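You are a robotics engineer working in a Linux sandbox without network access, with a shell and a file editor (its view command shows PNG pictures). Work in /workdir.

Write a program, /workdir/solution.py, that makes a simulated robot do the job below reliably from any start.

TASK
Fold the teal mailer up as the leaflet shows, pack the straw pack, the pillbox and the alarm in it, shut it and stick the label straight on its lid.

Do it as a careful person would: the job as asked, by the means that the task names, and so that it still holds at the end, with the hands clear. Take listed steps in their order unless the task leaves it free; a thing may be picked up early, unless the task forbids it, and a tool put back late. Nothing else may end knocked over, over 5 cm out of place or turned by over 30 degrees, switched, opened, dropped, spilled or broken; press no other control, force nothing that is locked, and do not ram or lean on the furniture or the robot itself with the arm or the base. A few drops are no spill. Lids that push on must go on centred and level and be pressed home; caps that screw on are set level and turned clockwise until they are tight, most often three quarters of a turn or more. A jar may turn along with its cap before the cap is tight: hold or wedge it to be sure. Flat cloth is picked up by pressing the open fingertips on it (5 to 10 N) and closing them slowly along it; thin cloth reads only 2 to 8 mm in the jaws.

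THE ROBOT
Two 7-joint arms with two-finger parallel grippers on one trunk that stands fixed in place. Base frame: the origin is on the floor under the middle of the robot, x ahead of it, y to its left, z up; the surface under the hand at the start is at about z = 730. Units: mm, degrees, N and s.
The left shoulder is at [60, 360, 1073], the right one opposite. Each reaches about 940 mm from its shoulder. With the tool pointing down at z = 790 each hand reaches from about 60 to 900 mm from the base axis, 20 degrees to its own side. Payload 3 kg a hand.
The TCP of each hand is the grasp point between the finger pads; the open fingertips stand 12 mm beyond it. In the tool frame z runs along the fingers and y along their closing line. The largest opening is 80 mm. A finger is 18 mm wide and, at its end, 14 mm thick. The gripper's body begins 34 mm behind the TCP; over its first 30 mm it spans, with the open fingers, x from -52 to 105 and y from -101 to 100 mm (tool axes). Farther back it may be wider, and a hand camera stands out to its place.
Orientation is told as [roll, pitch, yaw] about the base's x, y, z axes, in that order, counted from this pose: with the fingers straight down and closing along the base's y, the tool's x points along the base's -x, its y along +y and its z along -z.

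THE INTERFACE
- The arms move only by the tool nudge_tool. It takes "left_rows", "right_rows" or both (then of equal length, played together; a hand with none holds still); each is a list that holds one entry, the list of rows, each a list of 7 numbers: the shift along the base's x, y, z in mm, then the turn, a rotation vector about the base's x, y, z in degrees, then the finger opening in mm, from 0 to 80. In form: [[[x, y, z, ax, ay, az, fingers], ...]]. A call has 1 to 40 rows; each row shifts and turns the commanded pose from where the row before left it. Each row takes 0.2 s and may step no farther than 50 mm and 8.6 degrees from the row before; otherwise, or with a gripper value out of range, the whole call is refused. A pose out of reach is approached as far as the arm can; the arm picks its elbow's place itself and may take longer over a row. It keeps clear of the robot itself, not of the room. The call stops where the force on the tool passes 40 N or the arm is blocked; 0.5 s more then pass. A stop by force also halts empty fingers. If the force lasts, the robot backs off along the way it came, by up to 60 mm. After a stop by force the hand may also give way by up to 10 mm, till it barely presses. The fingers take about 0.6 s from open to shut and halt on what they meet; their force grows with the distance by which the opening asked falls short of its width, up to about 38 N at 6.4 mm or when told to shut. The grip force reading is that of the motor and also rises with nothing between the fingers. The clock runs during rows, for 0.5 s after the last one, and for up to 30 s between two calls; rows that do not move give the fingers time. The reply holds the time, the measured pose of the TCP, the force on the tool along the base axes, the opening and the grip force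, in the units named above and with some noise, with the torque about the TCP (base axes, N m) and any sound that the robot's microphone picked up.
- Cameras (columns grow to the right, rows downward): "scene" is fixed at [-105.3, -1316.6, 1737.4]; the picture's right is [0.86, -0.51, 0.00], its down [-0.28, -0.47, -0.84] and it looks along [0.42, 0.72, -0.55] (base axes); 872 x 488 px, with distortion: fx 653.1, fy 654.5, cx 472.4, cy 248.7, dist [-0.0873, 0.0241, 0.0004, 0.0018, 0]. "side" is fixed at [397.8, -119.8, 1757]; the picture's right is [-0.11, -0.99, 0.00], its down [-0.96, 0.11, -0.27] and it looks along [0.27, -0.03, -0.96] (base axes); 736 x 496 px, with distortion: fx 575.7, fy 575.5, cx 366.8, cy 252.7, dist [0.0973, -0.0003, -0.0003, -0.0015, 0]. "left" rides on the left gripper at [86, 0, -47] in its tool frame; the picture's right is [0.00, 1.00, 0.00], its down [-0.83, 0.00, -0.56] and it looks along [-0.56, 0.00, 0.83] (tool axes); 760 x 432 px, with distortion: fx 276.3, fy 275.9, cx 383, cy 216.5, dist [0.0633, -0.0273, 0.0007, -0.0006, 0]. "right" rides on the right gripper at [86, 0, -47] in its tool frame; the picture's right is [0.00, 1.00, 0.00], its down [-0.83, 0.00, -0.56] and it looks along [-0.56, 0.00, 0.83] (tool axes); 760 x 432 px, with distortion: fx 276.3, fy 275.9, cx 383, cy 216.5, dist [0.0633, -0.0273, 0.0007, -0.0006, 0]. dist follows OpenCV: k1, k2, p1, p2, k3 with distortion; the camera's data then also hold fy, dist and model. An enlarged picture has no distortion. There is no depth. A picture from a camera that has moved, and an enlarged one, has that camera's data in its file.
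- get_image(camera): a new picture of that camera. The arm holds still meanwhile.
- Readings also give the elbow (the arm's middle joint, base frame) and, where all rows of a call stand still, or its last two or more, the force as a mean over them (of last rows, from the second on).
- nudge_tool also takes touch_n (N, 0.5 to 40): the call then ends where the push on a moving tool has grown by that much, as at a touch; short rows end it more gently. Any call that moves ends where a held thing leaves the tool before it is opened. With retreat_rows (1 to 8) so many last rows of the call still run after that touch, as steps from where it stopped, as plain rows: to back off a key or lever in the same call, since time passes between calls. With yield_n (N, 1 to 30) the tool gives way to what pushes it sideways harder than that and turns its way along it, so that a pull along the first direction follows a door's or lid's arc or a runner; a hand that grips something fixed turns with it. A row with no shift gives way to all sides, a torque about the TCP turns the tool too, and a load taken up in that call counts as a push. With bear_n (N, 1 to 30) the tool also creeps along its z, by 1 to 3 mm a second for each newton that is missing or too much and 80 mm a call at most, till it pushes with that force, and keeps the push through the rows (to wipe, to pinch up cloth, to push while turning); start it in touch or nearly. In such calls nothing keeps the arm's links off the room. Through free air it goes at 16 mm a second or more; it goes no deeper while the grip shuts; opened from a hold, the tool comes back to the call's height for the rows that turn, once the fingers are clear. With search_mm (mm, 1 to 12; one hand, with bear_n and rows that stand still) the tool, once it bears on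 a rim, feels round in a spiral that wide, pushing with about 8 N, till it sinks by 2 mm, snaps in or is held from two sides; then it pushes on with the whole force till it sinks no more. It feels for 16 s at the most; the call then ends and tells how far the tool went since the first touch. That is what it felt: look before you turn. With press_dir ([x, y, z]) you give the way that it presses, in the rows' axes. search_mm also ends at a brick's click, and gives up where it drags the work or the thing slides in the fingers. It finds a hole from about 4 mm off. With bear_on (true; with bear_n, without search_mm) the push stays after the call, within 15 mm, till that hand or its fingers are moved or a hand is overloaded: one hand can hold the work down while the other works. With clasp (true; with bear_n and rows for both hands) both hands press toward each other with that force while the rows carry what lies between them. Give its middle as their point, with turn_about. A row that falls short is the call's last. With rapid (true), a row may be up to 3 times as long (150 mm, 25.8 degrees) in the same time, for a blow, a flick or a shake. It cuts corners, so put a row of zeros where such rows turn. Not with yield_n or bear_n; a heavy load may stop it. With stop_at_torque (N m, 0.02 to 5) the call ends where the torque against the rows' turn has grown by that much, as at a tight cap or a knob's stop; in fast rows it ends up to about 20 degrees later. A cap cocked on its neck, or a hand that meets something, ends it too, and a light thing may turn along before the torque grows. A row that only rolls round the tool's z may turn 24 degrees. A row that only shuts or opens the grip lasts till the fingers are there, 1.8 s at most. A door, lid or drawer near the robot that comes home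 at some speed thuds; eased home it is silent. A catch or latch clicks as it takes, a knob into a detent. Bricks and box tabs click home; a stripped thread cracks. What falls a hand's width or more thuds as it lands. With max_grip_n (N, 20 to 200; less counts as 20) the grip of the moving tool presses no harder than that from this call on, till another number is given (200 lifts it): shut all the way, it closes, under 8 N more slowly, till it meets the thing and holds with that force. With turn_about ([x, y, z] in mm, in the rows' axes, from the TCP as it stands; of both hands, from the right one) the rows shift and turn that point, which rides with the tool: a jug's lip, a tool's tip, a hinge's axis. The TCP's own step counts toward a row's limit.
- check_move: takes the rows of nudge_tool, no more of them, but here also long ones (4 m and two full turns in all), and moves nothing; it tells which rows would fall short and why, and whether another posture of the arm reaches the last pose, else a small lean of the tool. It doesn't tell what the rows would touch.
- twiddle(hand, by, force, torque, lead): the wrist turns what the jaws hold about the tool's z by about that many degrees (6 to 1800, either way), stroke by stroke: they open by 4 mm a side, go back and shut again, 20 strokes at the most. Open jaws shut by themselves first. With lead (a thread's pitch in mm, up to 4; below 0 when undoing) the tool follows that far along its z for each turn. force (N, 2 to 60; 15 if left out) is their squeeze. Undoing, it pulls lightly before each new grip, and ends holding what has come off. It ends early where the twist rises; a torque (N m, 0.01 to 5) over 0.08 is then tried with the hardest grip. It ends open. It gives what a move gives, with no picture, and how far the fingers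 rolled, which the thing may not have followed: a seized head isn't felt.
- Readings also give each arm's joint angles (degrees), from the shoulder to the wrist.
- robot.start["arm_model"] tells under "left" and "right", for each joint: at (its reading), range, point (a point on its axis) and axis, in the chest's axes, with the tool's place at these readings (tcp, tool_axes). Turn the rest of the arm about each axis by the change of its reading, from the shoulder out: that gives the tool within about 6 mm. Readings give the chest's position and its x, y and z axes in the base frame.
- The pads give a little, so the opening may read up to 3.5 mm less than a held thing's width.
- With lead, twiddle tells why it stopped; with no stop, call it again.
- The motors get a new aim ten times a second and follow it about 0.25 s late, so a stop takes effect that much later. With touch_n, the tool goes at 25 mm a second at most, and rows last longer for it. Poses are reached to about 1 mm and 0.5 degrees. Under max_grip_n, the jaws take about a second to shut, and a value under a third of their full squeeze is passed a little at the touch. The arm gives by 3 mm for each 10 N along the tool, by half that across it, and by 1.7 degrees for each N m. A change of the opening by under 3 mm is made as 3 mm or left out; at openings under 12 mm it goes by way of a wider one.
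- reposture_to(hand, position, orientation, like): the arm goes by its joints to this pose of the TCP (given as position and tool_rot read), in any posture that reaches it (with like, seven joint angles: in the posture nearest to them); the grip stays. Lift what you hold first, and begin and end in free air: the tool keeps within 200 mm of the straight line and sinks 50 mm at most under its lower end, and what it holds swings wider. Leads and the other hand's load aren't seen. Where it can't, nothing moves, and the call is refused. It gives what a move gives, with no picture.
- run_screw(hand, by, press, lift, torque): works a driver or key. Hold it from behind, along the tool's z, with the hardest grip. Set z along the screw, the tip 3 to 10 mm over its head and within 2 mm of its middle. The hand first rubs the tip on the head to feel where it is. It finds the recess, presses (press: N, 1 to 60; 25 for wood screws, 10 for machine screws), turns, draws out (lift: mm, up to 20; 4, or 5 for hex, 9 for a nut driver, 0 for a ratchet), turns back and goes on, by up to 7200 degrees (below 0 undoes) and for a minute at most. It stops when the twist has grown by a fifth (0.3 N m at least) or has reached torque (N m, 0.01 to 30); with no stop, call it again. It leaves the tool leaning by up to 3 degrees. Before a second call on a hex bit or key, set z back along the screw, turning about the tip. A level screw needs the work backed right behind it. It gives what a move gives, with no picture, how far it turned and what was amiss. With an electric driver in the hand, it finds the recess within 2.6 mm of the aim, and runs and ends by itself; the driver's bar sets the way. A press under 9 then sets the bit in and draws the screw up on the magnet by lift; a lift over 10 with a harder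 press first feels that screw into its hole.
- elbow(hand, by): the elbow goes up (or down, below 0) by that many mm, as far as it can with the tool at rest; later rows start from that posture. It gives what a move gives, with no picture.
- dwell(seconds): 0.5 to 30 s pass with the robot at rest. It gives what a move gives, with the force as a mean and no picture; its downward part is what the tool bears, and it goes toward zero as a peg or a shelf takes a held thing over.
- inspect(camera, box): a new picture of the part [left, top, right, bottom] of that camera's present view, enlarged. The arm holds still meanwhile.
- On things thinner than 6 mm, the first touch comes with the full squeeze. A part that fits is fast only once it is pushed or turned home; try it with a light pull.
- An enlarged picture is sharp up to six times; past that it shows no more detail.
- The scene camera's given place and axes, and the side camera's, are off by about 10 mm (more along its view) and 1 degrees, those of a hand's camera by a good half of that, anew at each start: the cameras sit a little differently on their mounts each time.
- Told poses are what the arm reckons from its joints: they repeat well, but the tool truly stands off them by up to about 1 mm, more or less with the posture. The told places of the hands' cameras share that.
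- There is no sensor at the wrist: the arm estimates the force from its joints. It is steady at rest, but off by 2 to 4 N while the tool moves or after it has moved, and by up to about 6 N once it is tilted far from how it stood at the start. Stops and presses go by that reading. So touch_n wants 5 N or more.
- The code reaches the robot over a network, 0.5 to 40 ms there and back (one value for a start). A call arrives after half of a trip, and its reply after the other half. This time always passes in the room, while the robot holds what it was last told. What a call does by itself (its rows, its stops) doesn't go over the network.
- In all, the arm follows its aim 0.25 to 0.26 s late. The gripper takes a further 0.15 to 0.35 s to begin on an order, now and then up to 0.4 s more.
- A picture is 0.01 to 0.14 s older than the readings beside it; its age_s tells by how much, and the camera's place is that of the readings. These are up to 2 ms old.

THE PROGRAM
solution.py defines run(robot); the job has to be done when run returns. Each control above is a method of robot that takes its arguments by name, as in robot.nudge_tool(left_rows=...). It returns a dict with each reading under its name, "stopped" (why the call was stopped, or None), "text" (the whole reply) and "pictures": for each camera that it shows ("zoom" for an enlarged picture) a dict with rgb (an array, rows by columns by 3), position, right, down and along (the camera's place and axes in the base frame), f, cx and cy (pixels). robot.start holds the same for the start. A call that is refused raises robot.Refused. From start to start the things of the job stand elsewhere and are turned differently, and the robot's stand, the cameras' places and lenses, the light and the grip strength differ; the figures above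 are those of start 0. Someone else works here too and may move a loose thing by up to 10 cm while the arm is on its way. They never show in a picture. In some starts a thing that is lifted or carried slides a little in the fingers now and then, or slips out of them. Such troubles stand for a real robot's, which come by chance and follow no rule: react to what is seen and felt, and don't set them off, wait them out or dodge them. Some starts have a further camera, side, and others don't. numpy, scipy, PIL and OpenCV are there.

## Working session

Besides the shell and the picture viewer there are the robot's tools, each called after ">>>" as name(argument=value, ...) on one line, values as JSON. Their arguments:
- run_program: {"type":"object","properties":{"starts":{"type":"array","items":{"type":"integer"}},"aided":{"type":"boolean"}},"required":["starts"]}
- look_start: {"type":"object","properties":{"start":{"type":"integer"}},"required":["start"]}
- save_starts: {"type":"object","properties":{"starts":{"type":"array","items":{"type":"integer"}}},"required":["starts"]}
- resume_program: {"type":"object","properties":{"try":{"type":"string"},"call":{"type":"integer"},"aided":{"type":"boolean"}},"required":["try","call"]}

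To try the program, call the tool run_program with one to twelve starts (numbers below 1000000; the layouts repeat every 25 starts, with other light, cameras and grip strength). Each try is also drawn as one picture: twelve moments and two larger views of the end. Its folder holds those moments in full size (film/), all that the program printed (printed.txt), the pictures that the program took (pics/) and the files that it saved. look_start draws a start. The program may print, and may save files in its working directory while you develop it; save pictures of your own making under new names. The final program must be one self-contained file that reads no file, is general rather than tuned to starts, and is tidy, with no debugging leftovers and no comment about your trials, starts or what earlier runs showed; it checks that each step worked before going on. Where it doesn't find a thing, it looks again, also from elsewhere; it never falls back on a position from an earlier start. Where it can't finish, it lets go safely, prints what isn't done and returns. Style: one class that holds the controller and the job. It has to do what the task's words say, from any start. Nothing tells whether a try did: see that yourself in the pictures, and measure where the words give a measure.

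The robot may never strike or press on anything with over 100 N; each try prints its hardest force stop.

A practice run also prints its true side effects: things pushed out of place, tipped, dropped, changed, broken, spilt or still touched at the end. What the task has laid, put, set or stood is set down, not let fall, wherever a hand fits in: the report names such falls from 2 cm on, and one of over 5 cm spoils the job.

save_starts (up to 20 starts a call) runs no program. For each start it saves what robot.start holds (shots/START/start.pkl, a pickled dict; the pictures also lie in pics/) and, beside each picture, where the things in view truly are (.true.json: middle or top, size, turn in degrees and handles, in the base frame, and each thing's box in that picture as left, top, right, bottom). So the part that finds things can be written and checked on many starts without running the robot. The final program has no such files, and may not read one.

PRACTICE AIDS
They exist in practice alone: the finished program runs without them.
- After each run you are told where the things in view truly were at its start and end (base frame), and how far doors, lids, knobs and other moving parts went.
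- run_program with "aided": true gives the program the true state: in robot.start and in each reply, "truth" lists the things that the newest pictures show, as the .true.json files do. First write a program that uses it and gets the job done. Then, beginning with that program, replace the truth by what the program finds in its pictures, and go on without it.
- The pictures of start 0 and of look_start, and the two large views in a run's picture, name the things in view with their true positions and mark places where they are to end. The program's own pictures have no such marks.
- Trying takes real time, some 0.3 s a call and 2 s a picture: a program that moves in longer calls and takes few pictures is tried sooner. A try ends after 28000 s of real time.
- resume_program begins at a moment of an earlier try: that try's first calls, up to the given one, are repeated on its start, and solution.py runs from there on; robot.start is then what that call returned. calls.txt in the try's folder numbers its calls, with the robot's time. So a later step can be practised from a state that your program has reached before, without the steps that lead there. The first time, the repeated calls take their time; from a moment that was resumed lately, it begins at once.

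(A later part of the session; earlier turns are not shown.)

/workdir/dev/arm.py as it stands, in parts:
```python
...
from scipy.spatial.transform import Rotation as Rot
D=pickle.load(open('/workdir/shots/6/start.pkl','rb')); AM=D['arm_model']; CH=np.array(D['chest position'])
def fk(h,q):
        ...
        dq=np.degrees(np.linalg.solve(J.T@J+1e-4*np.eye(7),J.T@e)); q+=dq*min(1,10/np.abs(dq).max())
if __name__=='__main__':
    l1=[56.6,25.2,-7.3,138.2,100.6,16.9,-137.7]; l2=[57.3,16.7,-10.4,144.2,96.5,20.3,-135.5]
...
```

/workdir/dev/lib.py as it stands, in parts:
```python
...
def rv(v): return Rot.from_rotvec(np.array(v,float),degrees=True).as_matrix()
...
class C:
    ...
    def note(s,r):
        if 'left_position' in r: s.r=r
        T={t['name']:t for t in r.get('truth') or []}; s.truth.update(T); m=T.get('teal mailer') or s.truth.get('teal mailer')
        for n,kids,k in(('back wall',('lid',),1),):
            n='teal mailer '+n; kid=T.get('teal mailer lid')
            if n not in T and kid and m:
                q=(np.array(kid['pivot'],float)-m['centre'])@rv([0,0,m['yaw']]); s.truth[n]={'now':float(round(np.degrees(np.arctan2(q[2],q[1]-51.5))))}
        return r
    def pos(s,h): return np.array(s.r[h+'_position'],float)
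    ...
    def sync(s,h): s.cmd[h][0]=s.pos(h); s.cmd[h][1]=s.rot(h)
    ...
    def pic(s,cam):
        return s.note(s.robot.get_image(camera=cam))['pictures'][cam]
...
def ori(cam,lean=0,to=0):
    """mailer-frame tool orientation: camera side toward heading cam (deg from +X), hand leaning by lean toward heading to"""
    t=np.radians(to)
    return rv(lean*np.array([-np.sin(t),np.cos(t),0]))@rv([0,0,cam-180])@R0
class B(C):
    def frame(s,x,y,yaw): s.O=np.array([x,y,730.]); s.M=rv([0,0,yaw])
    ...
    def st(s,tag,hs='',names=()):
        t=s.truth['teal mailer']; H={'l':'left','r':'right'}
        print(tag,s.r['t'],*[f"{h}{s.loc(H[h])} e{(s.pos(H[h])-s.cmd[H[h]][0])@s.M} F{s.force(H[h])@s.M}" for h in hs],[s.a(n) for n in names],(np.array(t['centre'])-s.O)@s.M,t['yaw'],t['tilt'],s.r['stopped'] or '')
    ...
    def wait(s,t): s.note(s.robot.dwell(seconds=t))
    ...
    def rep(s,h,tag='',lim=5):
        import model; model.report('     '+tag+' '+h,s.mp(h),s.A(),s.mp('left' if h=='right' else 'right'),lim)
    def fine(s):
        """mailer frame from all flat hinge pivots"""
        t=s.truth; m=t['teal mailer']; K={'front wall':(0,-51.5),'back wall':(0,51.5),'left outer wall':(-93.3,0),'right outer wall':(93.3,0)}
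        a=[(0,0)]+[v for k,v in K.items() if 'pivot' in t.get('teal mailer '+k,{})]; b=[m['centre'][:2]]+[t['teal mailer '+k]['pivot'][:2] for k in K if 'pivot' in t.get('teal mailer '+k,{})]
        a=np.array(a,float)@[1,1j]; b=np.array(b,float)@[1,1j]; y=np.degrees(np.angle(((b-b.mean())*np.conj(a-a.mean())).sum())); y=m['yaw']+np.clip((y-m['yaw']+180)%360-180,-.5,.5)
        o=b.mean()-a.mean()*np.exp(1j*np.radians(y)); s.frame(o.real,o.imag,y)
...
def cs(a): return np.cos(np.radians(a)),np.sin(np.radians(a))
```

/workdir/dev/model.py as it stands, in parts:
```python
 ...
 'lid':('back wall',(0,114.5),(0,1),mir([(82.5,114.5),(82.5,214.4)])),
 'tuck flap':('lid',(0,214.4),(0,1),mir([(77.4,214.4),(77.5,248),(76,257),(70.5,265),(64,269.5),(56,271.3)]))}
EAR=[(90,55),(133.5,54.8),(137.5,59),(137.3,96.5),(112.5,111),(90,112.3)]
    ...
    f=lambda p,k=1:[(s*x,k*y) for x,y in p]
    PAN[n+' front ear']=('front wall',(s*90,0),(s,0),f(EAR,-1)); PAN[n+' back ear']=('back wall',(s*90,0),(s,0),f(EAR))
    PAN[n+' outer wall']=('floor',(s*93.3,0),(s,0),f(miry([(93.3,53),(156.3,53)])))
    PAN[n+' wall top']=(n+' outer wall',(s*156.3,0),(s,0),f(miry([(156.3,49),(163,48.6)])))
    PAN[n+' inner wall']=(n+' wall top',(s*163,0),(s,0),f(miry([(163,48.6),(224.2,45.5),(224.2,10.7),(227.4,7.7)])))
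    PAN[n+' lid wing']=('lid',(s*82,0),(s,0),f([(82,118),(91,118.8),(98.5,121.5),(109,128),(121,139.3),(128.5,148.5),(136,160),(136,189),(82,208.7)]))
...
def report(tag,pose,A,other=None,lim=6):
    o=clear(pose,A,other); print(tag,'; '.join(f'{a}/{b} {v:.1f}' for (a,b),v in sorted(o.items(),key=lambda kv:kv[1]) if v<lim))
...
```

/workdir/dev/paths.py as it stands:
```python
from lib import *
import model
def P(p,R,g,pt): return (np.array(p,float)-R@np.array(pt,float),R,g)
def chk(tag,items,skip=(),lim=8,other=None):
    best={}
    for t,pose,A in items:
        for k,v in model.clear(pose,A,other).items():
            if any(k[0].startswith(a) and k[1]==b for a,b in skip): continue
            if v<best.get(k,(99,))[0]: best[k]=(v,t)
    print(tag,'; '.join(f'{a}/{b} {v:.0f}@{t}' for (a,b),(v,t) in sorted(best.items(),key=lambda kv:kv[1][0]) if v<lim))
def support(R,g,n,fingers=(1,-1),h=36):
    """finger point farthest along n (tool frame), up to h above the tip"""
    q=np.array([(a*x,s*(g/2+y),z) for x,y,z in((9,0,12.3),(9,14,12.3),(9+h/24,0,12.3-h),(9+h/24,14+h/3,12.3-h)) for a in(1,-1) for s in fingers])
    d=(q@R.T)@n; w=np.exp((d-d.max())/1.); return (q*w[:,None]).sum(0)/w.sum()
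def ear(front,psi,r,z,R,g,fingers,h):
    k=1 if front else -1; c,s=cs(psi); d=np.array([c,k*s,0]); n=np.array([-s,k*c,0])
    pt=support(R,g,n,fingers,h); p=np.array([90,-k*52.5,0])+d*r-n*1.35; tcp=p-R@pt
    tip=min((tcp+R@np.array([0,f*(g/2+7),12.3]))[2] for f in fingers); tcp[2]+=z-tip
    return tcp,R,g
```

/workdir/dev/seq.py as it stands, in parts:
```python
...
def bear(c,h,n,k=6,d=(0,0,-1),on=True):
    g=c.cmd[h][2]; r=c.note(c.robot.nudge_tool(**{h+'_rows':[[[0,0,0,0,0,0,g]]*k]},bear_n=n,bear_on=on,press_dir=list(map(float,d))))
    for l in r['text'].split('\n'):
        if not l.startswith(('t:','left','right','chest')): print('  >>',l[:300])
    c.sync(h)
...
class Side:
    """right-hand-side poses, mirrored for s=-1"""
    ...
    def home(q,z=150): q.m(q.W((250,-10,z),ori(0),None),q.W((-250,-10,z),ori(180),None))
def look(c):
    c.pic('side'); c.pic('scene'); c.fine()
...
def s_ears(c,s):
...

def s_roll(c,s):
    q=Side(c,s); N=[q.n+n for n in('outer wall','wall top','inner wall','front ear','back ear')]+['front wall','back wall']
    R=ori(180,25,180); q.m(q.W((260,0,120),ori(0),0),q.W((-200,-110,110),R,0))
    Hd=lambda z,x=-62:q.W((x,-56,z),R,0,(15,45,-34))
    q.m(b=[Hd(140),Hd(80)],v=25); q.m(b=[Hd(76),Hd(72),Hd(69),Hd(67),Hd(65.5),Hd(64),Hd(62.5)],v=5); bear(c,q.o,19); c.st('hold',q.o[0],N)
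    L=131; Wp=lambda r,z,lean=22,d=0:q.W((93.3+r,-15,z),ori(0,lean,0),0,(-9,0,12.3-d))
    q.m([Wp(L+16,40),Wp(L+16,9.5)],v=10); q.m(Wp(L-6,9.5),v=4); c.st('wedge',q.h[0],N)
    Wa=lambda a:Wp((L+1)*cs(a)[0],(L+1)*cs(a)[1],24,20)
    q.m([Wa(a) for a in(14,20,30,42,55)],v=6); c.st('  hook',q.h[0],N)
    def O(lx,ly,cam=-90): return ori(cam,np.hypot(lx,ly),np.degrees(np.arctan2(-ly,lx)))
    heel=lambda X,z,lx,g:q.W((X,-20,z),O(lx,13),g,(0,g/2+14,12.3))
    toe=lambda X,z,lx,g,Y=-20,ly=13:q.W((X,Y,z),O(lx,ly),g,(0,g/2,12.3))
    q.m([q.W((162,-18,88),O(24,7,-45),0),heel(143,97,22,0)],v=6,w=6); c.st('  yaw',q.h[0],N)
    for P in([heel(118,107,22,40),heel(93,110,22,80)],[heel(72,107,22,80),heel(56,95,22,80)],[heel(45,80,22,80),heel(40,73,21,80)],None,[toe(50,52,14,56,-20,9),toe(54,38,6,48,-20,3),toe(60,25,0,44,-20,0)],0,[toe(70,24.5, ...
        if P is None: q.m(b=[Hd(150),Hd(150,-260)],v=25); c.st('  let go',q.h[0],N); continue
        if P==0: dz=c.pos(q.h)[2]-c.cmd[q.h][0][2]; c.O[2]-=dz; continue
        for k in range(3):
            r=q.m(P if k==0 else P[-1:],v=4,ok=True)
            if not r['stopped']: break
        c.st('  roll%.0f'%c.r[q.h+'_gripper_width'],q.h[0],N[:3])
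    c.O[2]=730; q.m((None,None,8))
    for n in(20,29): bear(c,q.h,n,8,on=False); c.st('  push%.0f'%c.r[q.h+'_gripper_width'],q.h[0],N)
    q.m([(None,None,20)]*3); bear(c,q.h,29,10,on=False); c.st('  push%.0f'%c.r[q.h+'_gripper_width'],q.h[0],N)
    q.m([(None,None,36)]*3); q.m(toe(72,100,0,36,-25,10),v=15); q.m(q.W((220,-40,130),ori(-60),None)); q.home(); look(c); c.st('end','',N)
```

```bash
cd /workdir
cat > dev/post.py <<'E'
import numpy as np, pickle
from scipy.spatial.transform import Rotation as Rot
class Arm:
    def __init__(s,start,hand):
        m=start['arm_model'][hand]; s.at=np.array(m['at']); s.lim=np.array(m['range']); ch=np.array(start['chest position'])
        s.pt=np.array(m['point'])+ch; a=np.array(m['axis']); s.ax=a/np.linalg.norm(a,axis=1)[:,None]; s.tcp=np.array(m['tcp'])+ch
        s.R=Rot.from_matrix(np.array(m['tool_axes']).T).as_matrix(); s.k=1 if hand=='right' else -1
        s.K=np.array([np.cross(np.eye(3),a) for a in s.ax])
    def fk(s,q):
        n=len(q); R=np.tile(np.eye(3),(n,1,1)); t=np.zeros((n,3)); P=[];A=[]
        for j in range(7):
            a=np.radians(q[:,j]-s.at[j])[:,None,None]; r=np.eye(3)+np.sin(a)*s.K[j]+(1-np.cos(a))*(s.K[j]@s.K[j])
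            P.append(R@s.pt[j]+t); A.append(R@s.ax[j]); R=R@r; t=P[-1]-R@s.pt[j]
        return np.stack(P,1),np.stack(A,1),R@s.tcp+t,R@s.R
    def step(s,q,p,R,null=0):
        P,A,t,r=s.fk(q); e=np.c_[(p-t)/300,Rot.from_matrix(R@r.transpose(0,2,1)).as_rotvec()]
        J=np.concatenate([np.cross(A,t[:,None]-P)/300,A],2).transpose(0,2,1); Jt=J.transpose(0,2,1)
        d=np.degrees(Jt@np.linalg.solve(J@Jt+1e-5*np.eye(6),e[...,None]))[...,0]
        return q+np.clip(d,-20,20)
    def track(s,q,path):
        _,_,t,r=s.fk(q[:1]); p0,R0=t[0],r[0]; out=[q]
        for p,R,*_ in path:
            a=Rot.from_matrix(R@R0.T).as_rotvec(); n=int(max(np.linalg.norm(p-p0)/12,np.linalg.norm(a)/.035))+1
            for i in range(1,n+1):
                q=s.step(q,p0+(p-p0)*i/n,Rot.from_rotvec(a*i/n).as_matrix()@R0)
                if i%4==0 or i==n: out.append(q)
            p0,R0=p,R
        return np.array(out)
    def family(s,q):
        q=np.array([q],float); _,_,t,R=s.fk(q); out=[q[0]]
        for sg in(1,-1):
            u=q.copy(); d=np.array([-1,0,1,0,0,0,0.])*sg
            for i in range(1,41):
                P,A,_,_=s.fk(u); J=np.c_[np.cross(A[0],t[0]-P[0])/300,A[0]].T; n=np.linalg.svd(J)[2][-1]; d=n*np.sign(n@d)
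                u=s.step(u+4*d,t[0],R[0])
                if np.any(u<s.lim[:,0]+8) or np.any(u>s.lim[:,1]-8): break
                if i%3==0: out.append(s.step(u,t[0],R[0])[0])
        return np.array(sorted(out,key=lambda v:v[2]))
    def balls(s,q):
        P,A,t,R=s.fk(q); W=P[:,4]; d=s.k*A[:,4]; b=s.k*A[:,5]; z=R[:,:,2]; F=t-207*z
        c=[(P[:,3],75),(W-300*d,60),(W-230*d,60),(W-150*d+62*b,38),(W-80*d+78*b,40),(W+88*b,50),(W+40*b,52),(W-10*b,52),(F-40*z,48),(F+25*z,50),(F+90*z,47)]
        return np.stack([x for x,_ in c],1),np.array([r for _,r in c])
def gaps(a,qa,b,qb):
    A,ra=a.balls(qa); B,rb=b.balls(qb)
    return (np.linalg.norm(A[:,None,:,None]-B[None,:,None],axis=-1)-ra[:,None]-rb).min((2,3))
def plan(a,qa,pa,b,qb,pb,obst=None,show=False):
    """worker a follows pa while holder b stands at the end of pb"""
    res=[]
    for arm,q,p in((a,qa,pa),(b,qb,pb)):
        F=arm.family(q); T=arm.track(F,p); m=np.minimum(T-arm.lim[:,0],arm.lim[:,1]-T).min((0,2))
        sc=np.minimum(3*m,60)-.15*np.abs(F[:,2]-10)-.1*np.abs(T[:,:,4]).max(0)
        ob=np.full(len(F),99.)
        if obst is not None:
            C,r=arm.balls(T.reshape(-1,7)); ob=(np.linalg.norm(C[:,:8,None]-obst,axis=-1)-r[:8,None]).min((1,2)).reshape(T.shape[:2]).min(0); sc+=np.minimum(ob,40)*2
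        res.append((F,T,m,sc,ob))
    (Fa,Ta,ma,sa,oa),(Fb,Tb,mb,sb,ob)=res
    G=gaps(a,Ta.reshape(-1,7),b,Tb[-1]).reshape(len(Ta),len(Fa),len(Fb)).min(0)
    S=2*np.minimum(G,60)+sa[:,None]+sb; i,j=np.unravel_index(S.argmax(),S.shape)
    info=f'j3 {Fa[i,2]:.0f},{Fb[j,2]:.0f} gap {G[i,j]:.0f} lim {ma[i]:.0f},{mb[j]:.0f} obst {oa[i]:.0f},{ob[j]:.0f} j5 {Ta[:,i,4].min():.0f}..{Ta[:,i,4].max():.0f} j6min {Ta[:,i,5].min():.0f}'
    if show: print(Fa[:,2].round(),'\n',G[:,j].round(),'\n',ma.round(),'\n',oa.round())
    return Fa[i],Fb[j],info
E
cat > dev/t_post.py <<'E'
from post import *
from lib import ori,rv,cs
from paths import P,chk,support
import model,time
np.set_printoptions(suppress=True,precision=0,linewidth=200)
D=pickle.load(open('/workdir/shots/6/start.pkl','rb')); L,Rr=Arm(D,'left'),Arm(D,'right'); M=rv([0,0,-90])
def O(lx,ly,cam=-90): return ori(cam,np.hypot(lx,ly),np.degrees(np.arctan2(-ly,lx)))
T=(0,0,12.3)
heel=lambda X,z,lx,g,ly=10:P((X,-22,z),O(lx,ly),g,(0,g/2+14,12.3)); toe=lambda X,z,lx,g,ly:P((X,-22,z),O(lx,ly),g,(0,g/2,12.3))
Wp=lambda r,z,lean=22,d=0:P((93.3+r,-15,z),ori(0,lean,0),0,(-9,0,12.3-d))
roll=[Wp(147,40),Wp(125,9.5)]+[Wp(132*cs(a)[0],132*cs(a)[1],24,20) for a in(14,30,55)]+[P((162,-18,88),O(24,7,-45),0,T),heel(143,97,22,0),heel(93,110,22,80),heel(56,95,22,80),heel(40,73,21,80)]
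fin=[toe(50,52,14,56,7),toe(54,38,6,48,3),toe(60,25,0,44,0),toe(86,25,0,0,0),toe(72,100,0,36,10),P((220,-40,130),ori(-60),0,T),P((250,-10,200),ori(0),0,T)]
def hold(X,z=63): return P((X,-52,z),O(7,0),0,(0,-95,-34))
def wing(p,lx,ly,r=38,z=104):
    R=O(lx,ly); c,s=cs(p); n=np.array([-s,-c,0]); pt=support(R,0,n,(1,-1),20); q=np.array([82,47,0])+r*np.array([c,-s,0])-n*1.35; t=q-R@pt; t[2]=z-12.3*R[2,2]; return t,R,0
A0={'front wall':89,'back wall':89,'lid':5,'tuck flap':10,**{f'{s} {n}':90 for s in('left','right') for n in('front ear','back ear','outer wall','wall top','inner wall')}}
if __name__=='__main__':
  print(hold(-60)[1].round(2)); model.report('hold',hold(-60),A0,lim=15)
  for lx,ly in((45,20),(35,25),(20,30),(10,32)):
    chk(f'wing {lx} {ly}',[(p,wing(p,lx,ly),{**A0,'right lid wing':max(p,0)}) for p in(-20,0,30,60,90,120,140,154)],skip=[('f','right lid wing')],lim=12,other=hold(-32))
  for x,y in((480,0),(500,-120),(500,80),(590,0),(590,-150)):
    W=lambda ps:[(np.array([x,y,730])+M@p,M@R) for p,R,g in ps]
    qr=Rr.track(np.array([Rr.at]),W([P((250,-10,200),ori(0),0,T)]))[-1,0]; ql=L.track(np.array([L.at]),W([P((-250,-10,200),ori(180),0,T)]))[-1,0]
    ob=np.array([x,y,730])+np.array([(X,35,z) for X in(-75,-25,25,75) for z in(160,220)])@M.T
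    t=time.time(); print(x,y,'roll',plan(Rr,qr,W(roll+fin[:4]),L,ql,W([hold(-60,150),hold(-60)]),ob)[2],round(time.time()-t,1))
    for lx,ly in((45,20),(20,30)): print('     wing',lx,ly,plan(Rr,qr,W([wing(-30,lx,ly,z=170)]+[wing(p,lx,ly) for p in(-30,30,90,154)]),L,ql,W([hold(-32,150),hold(-32)]),ob)[2])
E
cd dev; python t_post.py
```

```text
[[ 0. -1. -0.]
 [-1. -0.  0.]
 [-0.  0. -1.]]
hold body/front wall -0.8; body/left wall top 0.6; body/left inner wall 1.7; body/left outer wall 2.6; body/left front ear 4.3
wing 45 20 body/tuck flap -14@-20; body/right lid wing -12@-20; body/lid 5@-20; nbox/lid 7@154; f+/lid 8@-20; nbox/tuck flap 10@154; nbox/right lid wing 10@154
wing 35 25 body/tuck flap -24@-20; body/right lid wing -14@-20; body/lid -5@-20; f+/lid 4@-20; nbox/tuck flap 5@154; nbox/lid 9@154
wing 20 30 body/tuck flap -20@-20; body/lid -15@-20; body/right lid wing -11@-20; f+/lid -2@-20; nbox/tuck flap 1@154; f+/tuck flap 11@-20
wing 10 32 body/lid -19@-20; body/tuck flap -19@-20; body/right lid wing -15@-20; f+/lid -5@-20; nbox/tuck flap 3@154; wrist/tuck flap 5@-20; f+/tuck flap 11@-20; body/other body 11@140
480 0 roll j3 10,5 gap 63 lim 21,21 obst 59,138 j5 2..95 j6min 1 0.6
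     wing 45 20 j3 10,5 gap 146 lim 24,22 obst 85,119 j5 2..123 j6min 27
     wing 20 30 j3 -40,5 gap 58 lim 23,22 obst 62,119 j5 -12..141 j6min 5
500 -120 roll j3 69,9 gap 64 lim 17,35 obst 96,139 j5 -20..32 j6min -7 0.4
     wing 45 20 j3 7,9 gap 146 lim 25,35 obst 86,120 j5 2..106 j6min 35
     wing 20 30 j3 -10,9 gap 61 lim 22,35 obst 60,120 j5 -2..142 j6min 6
500 80 roll j3 10,7 gap 80 lim 28,20 obst 94,140 j5 0..72 j6min -2 0.5
     wing 45 20 j3 10,7 gap 146 lim 32,21 obst 85,121 j5 0..127 j6min 19
     wing 20 30 j3 -24,7 gap 57 lim 23,21 obst 62,121 j5 -1..141 j6min -5
590 0 roll j3 56,10 gap 64 lim 34,41 obst 93,143 j5 -24..17 j6min 1 0.4
     wing 45 20 j3 49,10 gap 126 lim 21,42 obst 91,127 j5 -12..38 j6min -12
     wing 20 30 j3 -18,10 gap 57 lim 30,42 obst 63,127 j5 4..126 j6min -3
590 -150 roll j3 46,20 gap 60 lim 34,54 obst 96,141 j5 -10..30 j6min 5 0.5
     wing 45 20 j3 13,12 gap 145 lim 42,55 obst 87,124 j5 -2..87 j6min 29
     wing 20 30 j3 4,12 gap 59 lim 31,55 obst 62,124 j5 -1..125 j6min -2
```

```bash
cd /workdir; python - <<'E'
s=open('dev/seq.py').read()
s=s[:s.index('def s_roll')]+'''import post
def O(lx,ly,cam=-90): return ori(cam,np.hypot(lx,ly),np.degrees(np.arctan2(-ly,lx)))
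def ready(q,pa,pb):
    c=q.c
    if not hasattr(c,'arms'):
        import pickle; D=c.robot.start if 'arm_model' in c.robot.start else pickle.load(open('/workdir/shots/6/start.pkl','rb')); c.arms={h:post.Arm(D,h) for h in('left','right')}
    ob=c.O+np.array([(X,35,z) for X in(-75,-25,25,75) for z in(160,220)])@c.M.T
    qa,qb,info=post.plan(c.arms[q.h],c.r[q.h+'_joint angles'],pa,c.arms[q.o],c.r[q.o+'_joint angles'],pb,ob); print('plan',info)
    for h,j in((q.h,qa),(q.o,qb)):
        if np.abs(j-c.r[h+'_joint angles']).max()>6:
            t=c.r['t']; r=c.note(c.robot.reposture_to(hand=h,position=c.r[h+'_position'],orientation=c.r[h+'_tool_rot'],like=list(map(float,j)))); c.sync(h); print('  repost',round(r['t']-t,1),np.array(r[h+'_joint angles'])-j,r['stopped'] or '')
def palm(q,X,z): return q.W((X,-57,z),O(15,0),0,(0,-95,-34))
def palm_on(q,X,n=19):
    q.m(b=[palm(q,X,150),palm(q,X,80)],v=25); q.m(b=[palm(q,X,z) for z in(76,72,69,66.5,64.5,62.5,60.5)],v=5); bear(q.c,q.o,n)
def s_roll(c,s):
    q=Side(c,s); N=[q.n+n for n in('outer wall','wall top','inner wall','front ear','back ear')]+['front wall','back wall']
    L=131; Wp=lambda r,z,lean=22,d=0:q.W((93.3+r,-15,z),ori(0,lean,0),0,(-9,0,12.3-d))
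    Wa=lambda a:Wp((L+1)*cs(a)[0],(L+1)*cs(a)[1],24,20)
    heel=lambda X,z,lx,g:q.W((X,-22,z),O(lx,11),g,(0,g/2+14,12.3))
    toe=lambda X,z,lx,g,ly=0:q.W((X,-22,z),O(lx,ly),g,(0,g/2,12.3))
    A=[Wp(L+16,120),Wp(L+16,30)]; Bq=[Wp(L+16,9.5),Wp(L-6,9.5)]; Cq=[Wa(a) for a in(14,20,30,42,55)]+[q.W((162,-18,88),O(24,7,-45),0),heel(143,97,22,0)]
    D=[heel(118,107,22,40),heel(93,110,22,80),heel(72,107,22,80),heel(56,95,22,80),heel(45,80,22,80),heel(40,73,21,80)]
    E=[toe(50,52,14,56,8),toe(54,38,6,48,3),toe(60,29,0,44)]; out=[toe(72,100,0,36,10),q.W((220,-40,130),ori(-60),None)]
    ready(q,A+Bq+Cq+D+E+[toe(86,25,0,0)]+out,[palm(q,-55,150),palm(q,-55,63)])
    palm_on(q,-55); c.st('hold',q.o[0],N)
    q.m(A,v=25); q.m(Bq,v=4); c.st('wedge',q.h[0],N[:3]); q.m(Cq,v=6,w=6); c.st('  yaw',q.h[0],N[:3]); q.m(D,v=4); c.st('  over',q.h[0],N)
    q.m(b=[palm(q,-55,150),palm(q,-160,170)],v=25); q.m(E,v=4); c.st('  down',q.h[0],N[:3])
    dz=c.pos(q.h)[2]-c.cmd[q.h][0][2]
    for z in(29,24.5):
        q.m([toe(70,z-dz,0,28)]+[toe(86,z-dz,0,0)]*4,v=4,ok=True); c.st('  pinch%.0f'%c.r[q.h+'_gripper_width'],q.h[0],N[:3])
        if c.r[q.h+'_gripper_width']<12.5: break
        q.m([toe(76,z-dz,0,32)]*2,v=4)
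    q.m((None,None,8))
    bear(c,q.h,29,16,on=False); c.st('  push%.0f'%c.r[q.h+'_gripper_width'],q.h[0],N[:3])
    q.m([(None,None,20)]*3); bear(c,q.h,29,10,on=False); c.st('  push%.0f'%c.r[q.h+'_gripper_width'],q.h[0],N[:3])
    q.m([(None,None,36)]*3); q.m(out,v=15); q.home(); look(c); c.st('end','',N)
def s_wing(c,s):
    q=Side(c,s); N=[q.n+'lid wing','lid']
    def wing(p,r=38,z=104,dy=0):
        R=O(np.interp(p,[0,60],[55,45]),np.interp(p,[-20,40,120],[-5,5,22])); c_,s_=cs(p); n=np.array([-s_,-c_,0]); pt=support(R,0,n,(1,-1),20)
        t=np.array([82,47+dy,0])+r*np.array([c_,-s_,0])-n*1.35-R@pt; t[2]=z-12.3*R[2,2]; return q.T(t,R,0)
    A=[wing(-18,110,150),wing(-30,75),wing(-30)]; Bq=[wing(p) for p in(0,20,45,70,90)]+[wing(110,dy=2),wing(130,dy=5),wing(145,dy=8),wing(156,dy=12)]; out=[wing(130,dy=5),wing(100),wing(70),wing(40,75),wing(0,110,150)]
    ready(q,A+Bq+out,[palm(q,-32,150),palm(q,-32,63)]); palm_on(q,-32); c.st('hold',q.o[0],N)
    q.m(A,v=20)
    for P in(Bq[:3],Bq[3:6],Bq[6:8],Bq[8:]): q.m(P,v=6,w=5); c.st('  wing',q.h[0],N)
    c.rep(q.h); c.wait(10); q.m(out,v=12); q.m(b=[palm(q,-32,150),palm(q,-160,170)]); q.home(); look(c); c.st('end','',N)
'''
open('dev/seq.py','w').write(s)
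E
cat > solution.py <<'E'
import sys,time; sys.path.insert(0,'/workdir/dev')
from seq import *
def run(robot):
    c=B(robot); c.frame(480,-1,-90)
    try:
        look(c); s_ears(c,-1); s_roll(c,1); s_roll(c,-1); s_wing(c,1); s_wing(c,-1); print(c.A())
    except Abort: c.pic('scene')
E
grep get_image runs/035_start6/calls.txt | tail -4
```

```text
123 236.9 s get_image
146 299.6 s get_image
147 299.6 s get_image
155 311.9 s get_image
```

>>> resume_program(try="035_start6", call=145, aided=true)

```text
start 6: the program ran to its end; ended at 497 s after 73 calls; force stops 1, the hardest at 40 N; side effects: none; picture: runs/046_start6/film.png
truly, at the start (base frame, mm): teal mailer middle [420.0, -37.0, 731.0], turned -94.0 degrees; straw pack middle [598.0, 343.0, 738.0], turned -98.0 degrees; teal mailer inside top [424.0, -38.0, 733.0], turned -94.0 degrees; pillbox middle [693.0, 340.0, 738.0], turned 52.0 degrees; alarm middle [385.0, 362.0, 737.0], turned -114.0 degrees; label middle [622.0, -354.0, 805.0], turned -68.0 degrees; teal mailer left inner wall middle [432.0, 156.0, 731.0], turned to -0.0 degrees (shut 90.0, open 0.0); teal mailer back wall middle [503.0, -43.0, 731.0], turned to -0.0 degrees (shut 90.0, open 0.0); teal mailer right back ear middle [494.0, -155.0, 731.0], turned to 0.0 degrees (shut 90.0, open 0.0); teal mailer left wall top middle [430.0, 122.0, 731.0], turned to -0.0 degrees (shut 90.0, open 0.0); teal mailer right outer wall middle [412.0, -162.0, 731.0], turned to -0.0 degrees (shut 90.0, open 0.0); teal mailer lid middle [584.0, -48.0, 731.0], turned to -0.0 degrees (shut 90.0, open 0.0); teal mailer right lid wing middle [577.0, -153.0, 731.0], turned to 0.0 degrees (shut 90.0, open 0.0); teal mailer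 left outer wall middle [428.0, 87.0, 731.0], turned to -0.0 degrees (shut 90.0, open 0.0); teal mailer right wall top middle [410.0, -197.0, 731.0], turned to -0.0 degrees (shut 90.0, open 0.0); teal mailer front wall middle [337.0, -32.0, 731.0], turned to 0.0 degrees (shut 90.0, open 0.0)
truly, at the end (base frame, mm): teal mailer middle [410.0, 163.0, 731.0], turned -157.0 degrees; straw pack middle [598.0, 343.0, 738.0], turned -98.0 degrees; teal mailer inside top [412.0, 159.0, 733.0], turned -157.0 degrees; pillbox middle [693.0, 340.0, 738.0], turned 52.0 degrees; alarm middle [385.0, 362.0, 737.0], turned -114.0 degrees; label middle [622.0, -354.0, 805.0], turned -68.0 degrees; teal mailer left wall top middle [529.0, 214.0, 787.0], turned to 39.7 degrees (shut 90.0, open 0.0); teal mailer left inner wall middle [500.0, 202.0, 794.0], turned to 77.8 degrees (shut 90.0, open 0.0); teal mailer left lid wing middle [496.0, 176.0, 841.0], turned to 86.2 degrees (shut 90.0, open 0.0); teal mailer left outer wall middle [513.0, 207.0, 758.0], turned to 55.5 degrees (shut 90.0, open 0.0); teal mailer left front ear middle [482.0, 226.0, 762.0], turned to 88.2 degrees (shut 90.0, open 0.0); teal mailer left back ear middle [505.0, 172.0, 762.0], turned to 87.9 degrees (shut 90.0, open 0.0); teal mailer lid middle [428.0, 122.0, 844.0], turned to 7.9 degrees (shut 90.0, open 0.0); teal mailer front wall middle [390.0, 210.0, 763.0], turned to 89.8 degrees (shut 90.0, open 0.0); teal mailer tuck flap middle [422.0, 135.0, 920.0], turned to 9.9 degrees (shut 90.0, open 0.0); teal mailer back wall middle [431.0, 116.0, 763.0], turned to 89.8 degrees (shut 90.0, open 0.0)
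truly, parts that move: teal mailer left inner wall turns from 90 (shut) to 0 (open) degrees: -0 at the start, -0 to 123.3 on the way, 77.8 at the end; teal mailer back wall turns from 90 (shut) to 0 (open) degrees: -0 at the start, -0 to 89.8 on the way, 89.8 at the end; teal mailer right back ear turns from 90 (shut) to 0 (open) degrees: 0 at the start, 0 to 90.1 on the way, 89.4 at the end; teal mailer left wall top turns from 90 (shut) to 0 (open) degrees: -0 at the start, -0.1 to 84.2 on the way, 39.7 at the end; teal mailer right outer wall turns from 90 (shut) to 0 (open) degrees: -0 at the start, -0.1 to 90.4 on the way, 89.5 at the end; teal mailer lid turns from 90 (shut) to 0 (open) degrees: -0 at the start, -0 to 9.2 on the way, 7.9 at the end; teal mailer right lid wing turns from 90 (shut) to 0 (open) degrees: 0 at the start, -1 to 0 on the way, -0.9 at the end; teal mailer left outer wall turns from 90 (shut) to 0 (open) degrees: -0 at the start, -0.1 to 90.5 on the way, 55.5 at the end
8.4, 91.3, 89.2, 86.0, 71.0] [1.1 0.4 2. ] -90.0 0 
wedge 396.7 r[230.  -14.6   7.2] e[3.2 0.3 1.1] F[9.4 1.9 3.8] [-0.0, 7.6, 8.8] [1.1 0.4 2. ] -90.0 0 
  yaw 404.2 r[156.6 -21.4  92.8] e[0.7 0.1 1. ] F[ 0.8 -0.5 -0.6] [50.1, 16.2, 15.2] [0.1 1.4 2. ] -89.0 0 
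  over 409.1 r[ 90.8 -20.2  55.4] e[ 0.4 -0.1  1.6] F[ 0.8 -0.6  0.8] [90.4, 69.2, 20.2, 91.3, 90.1, 85.3, 71.0] [0.1 1.4 2. ] -89.0 0 
  down 413.9 r[ 82.7 -22.3  30.1] e[ 0.8 -0.2  1.1] F[-0.5  0.9  2.5] [88.3, 93.7, 43.5] [7.1 0.3 1. ] -89.0 0 
  pinch9 415.9 r[ 86.1 -21.9  30.8] e[0.1 0.2 2.9] F[-0.5 -1.7  7.5] [90.0, 69.4, 110.6] [-3.9  2.4  1. ] -90.0 0 
  >> heard: click
  push9 421.3 r[ 84.2 -21.5  19.2] e[0. 0. 0.] F[ 2.5 -2.2 28.8] [90.0, 91.0, 89.5] [-5.9  2.4  2. ] -90.0 0 
  push20 425.7 r[ 82.9 -21.3  18.9] e[0. 0. 0.] F[ 5.1 -7.6 29. ] [90.4, 91.7, 87.6] [-5.9  2.4  1. ] -90.0 0 
end 434.4 [89.5, 91.4, 87.9, 89.4, 89.4, 88.5, 88.6] [0.2 0.2 1. ] -90.0 0 
plan j3 83,40 gap 34 lim 19,22 obst 96,115 j5 -2..54 j6min -14
  repost 3.5 [ 1.1  0.6 -1.3  0.  -1.1 -0.1  0.7] 
  repost 2.3 [ 1.7 -0.2 -1.7  0.1  0.1 -0.   0.1] 
hold 447.3 r[156.3 -54.4  37.2] e[0. 0. 0.] F[ 3.3 -1.7 15.7] [0.0, 0.4, 14.6, 89.7, 88.5, 89.7, 88.6] [-0.8  0.2  1. ] -90.0 0 
wedge 452.1 l[-229.4  -14.3    6.7] e[-2.8  0.6  0.6] F[-8.4 -2.   2.2] [-0.0, -0.1, 15.1] [-0.8  0.2  2. ] -90.0 0 
  yaw 459.6 l[-155.9  -21.4   92.8] e[0.  0.1 1. ] F[-3.9 -0.6  1.8] [46.7, 9.5, 31.0] [0.2 1.2 1. ] -90.0 0 
  over 464.5 l[-90.8 -20.8  54.8] e[-0.4 -0.6  1. ] F[-2.2 -0.7  4.2] [90.1, 33.2, 63.3, 90.0, 89.7, 90.4, 88.6] [1.2 2.2 2. ] -91.0 0 
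  down 469.4 l[-82.2 -21.7  30.3] e[-0.3  0.3  1.3] F[-1.5 -0.9  2.3] [87.0, 31.9, 111.2] [-0.8  2.2  1. ] -95.0 0 
  pinch9 471.4 l[-86.3 -22.4  28.4] e[-0.3 -0.3  0.7] F[-0.6 -2.9  2.6] [90.5, 55.8, 123.3] [ 3.3 12.2  2. ] -90.0 0 
  push9 475.8 l[-85.9 -21.5  28. ] e[0. 0. 0.] F[-2.7 -8.9 27.7] [90.4, 60.0, 119.6] [ 3.3 13.2  2. ] -90.0 0 
  push21 480.9 l[-85.1 -20.6  20. ] e[0. 0. 0.] F[-4.7 -6.4 29.2] [89.0, 84.2, 82.7] [ 0.3 13.2  3. ] -90.0 1 
end 489.7 [57.8, 45.0, 71.0, 88.2, 87.9, 89.8, 88.8] [  9.1 -54.4   1. ] -153.0 0 
plan j3 86,16 gap 62 lim -60,23 obst 110,128 j5 -55..66 j6min -93
  repost 3.2 [ 0.1 -0.7 -0.2  0.1  1.2 -0.8 -1. ] 
  repost 2.3 [ 50.9   0.1 -50.9   0.    0.2  -0.1   0.1] 
STOP stopped in row 7 (left hand): the force on the tool passed its limit at 40 N (the readings [47.5, 15.4, -31.5, 146.8, -8.9, 9.7, -36.3] [-76.2, 29.9, 85.6, 148.3, -53.6, 39.3, -37.3]
```

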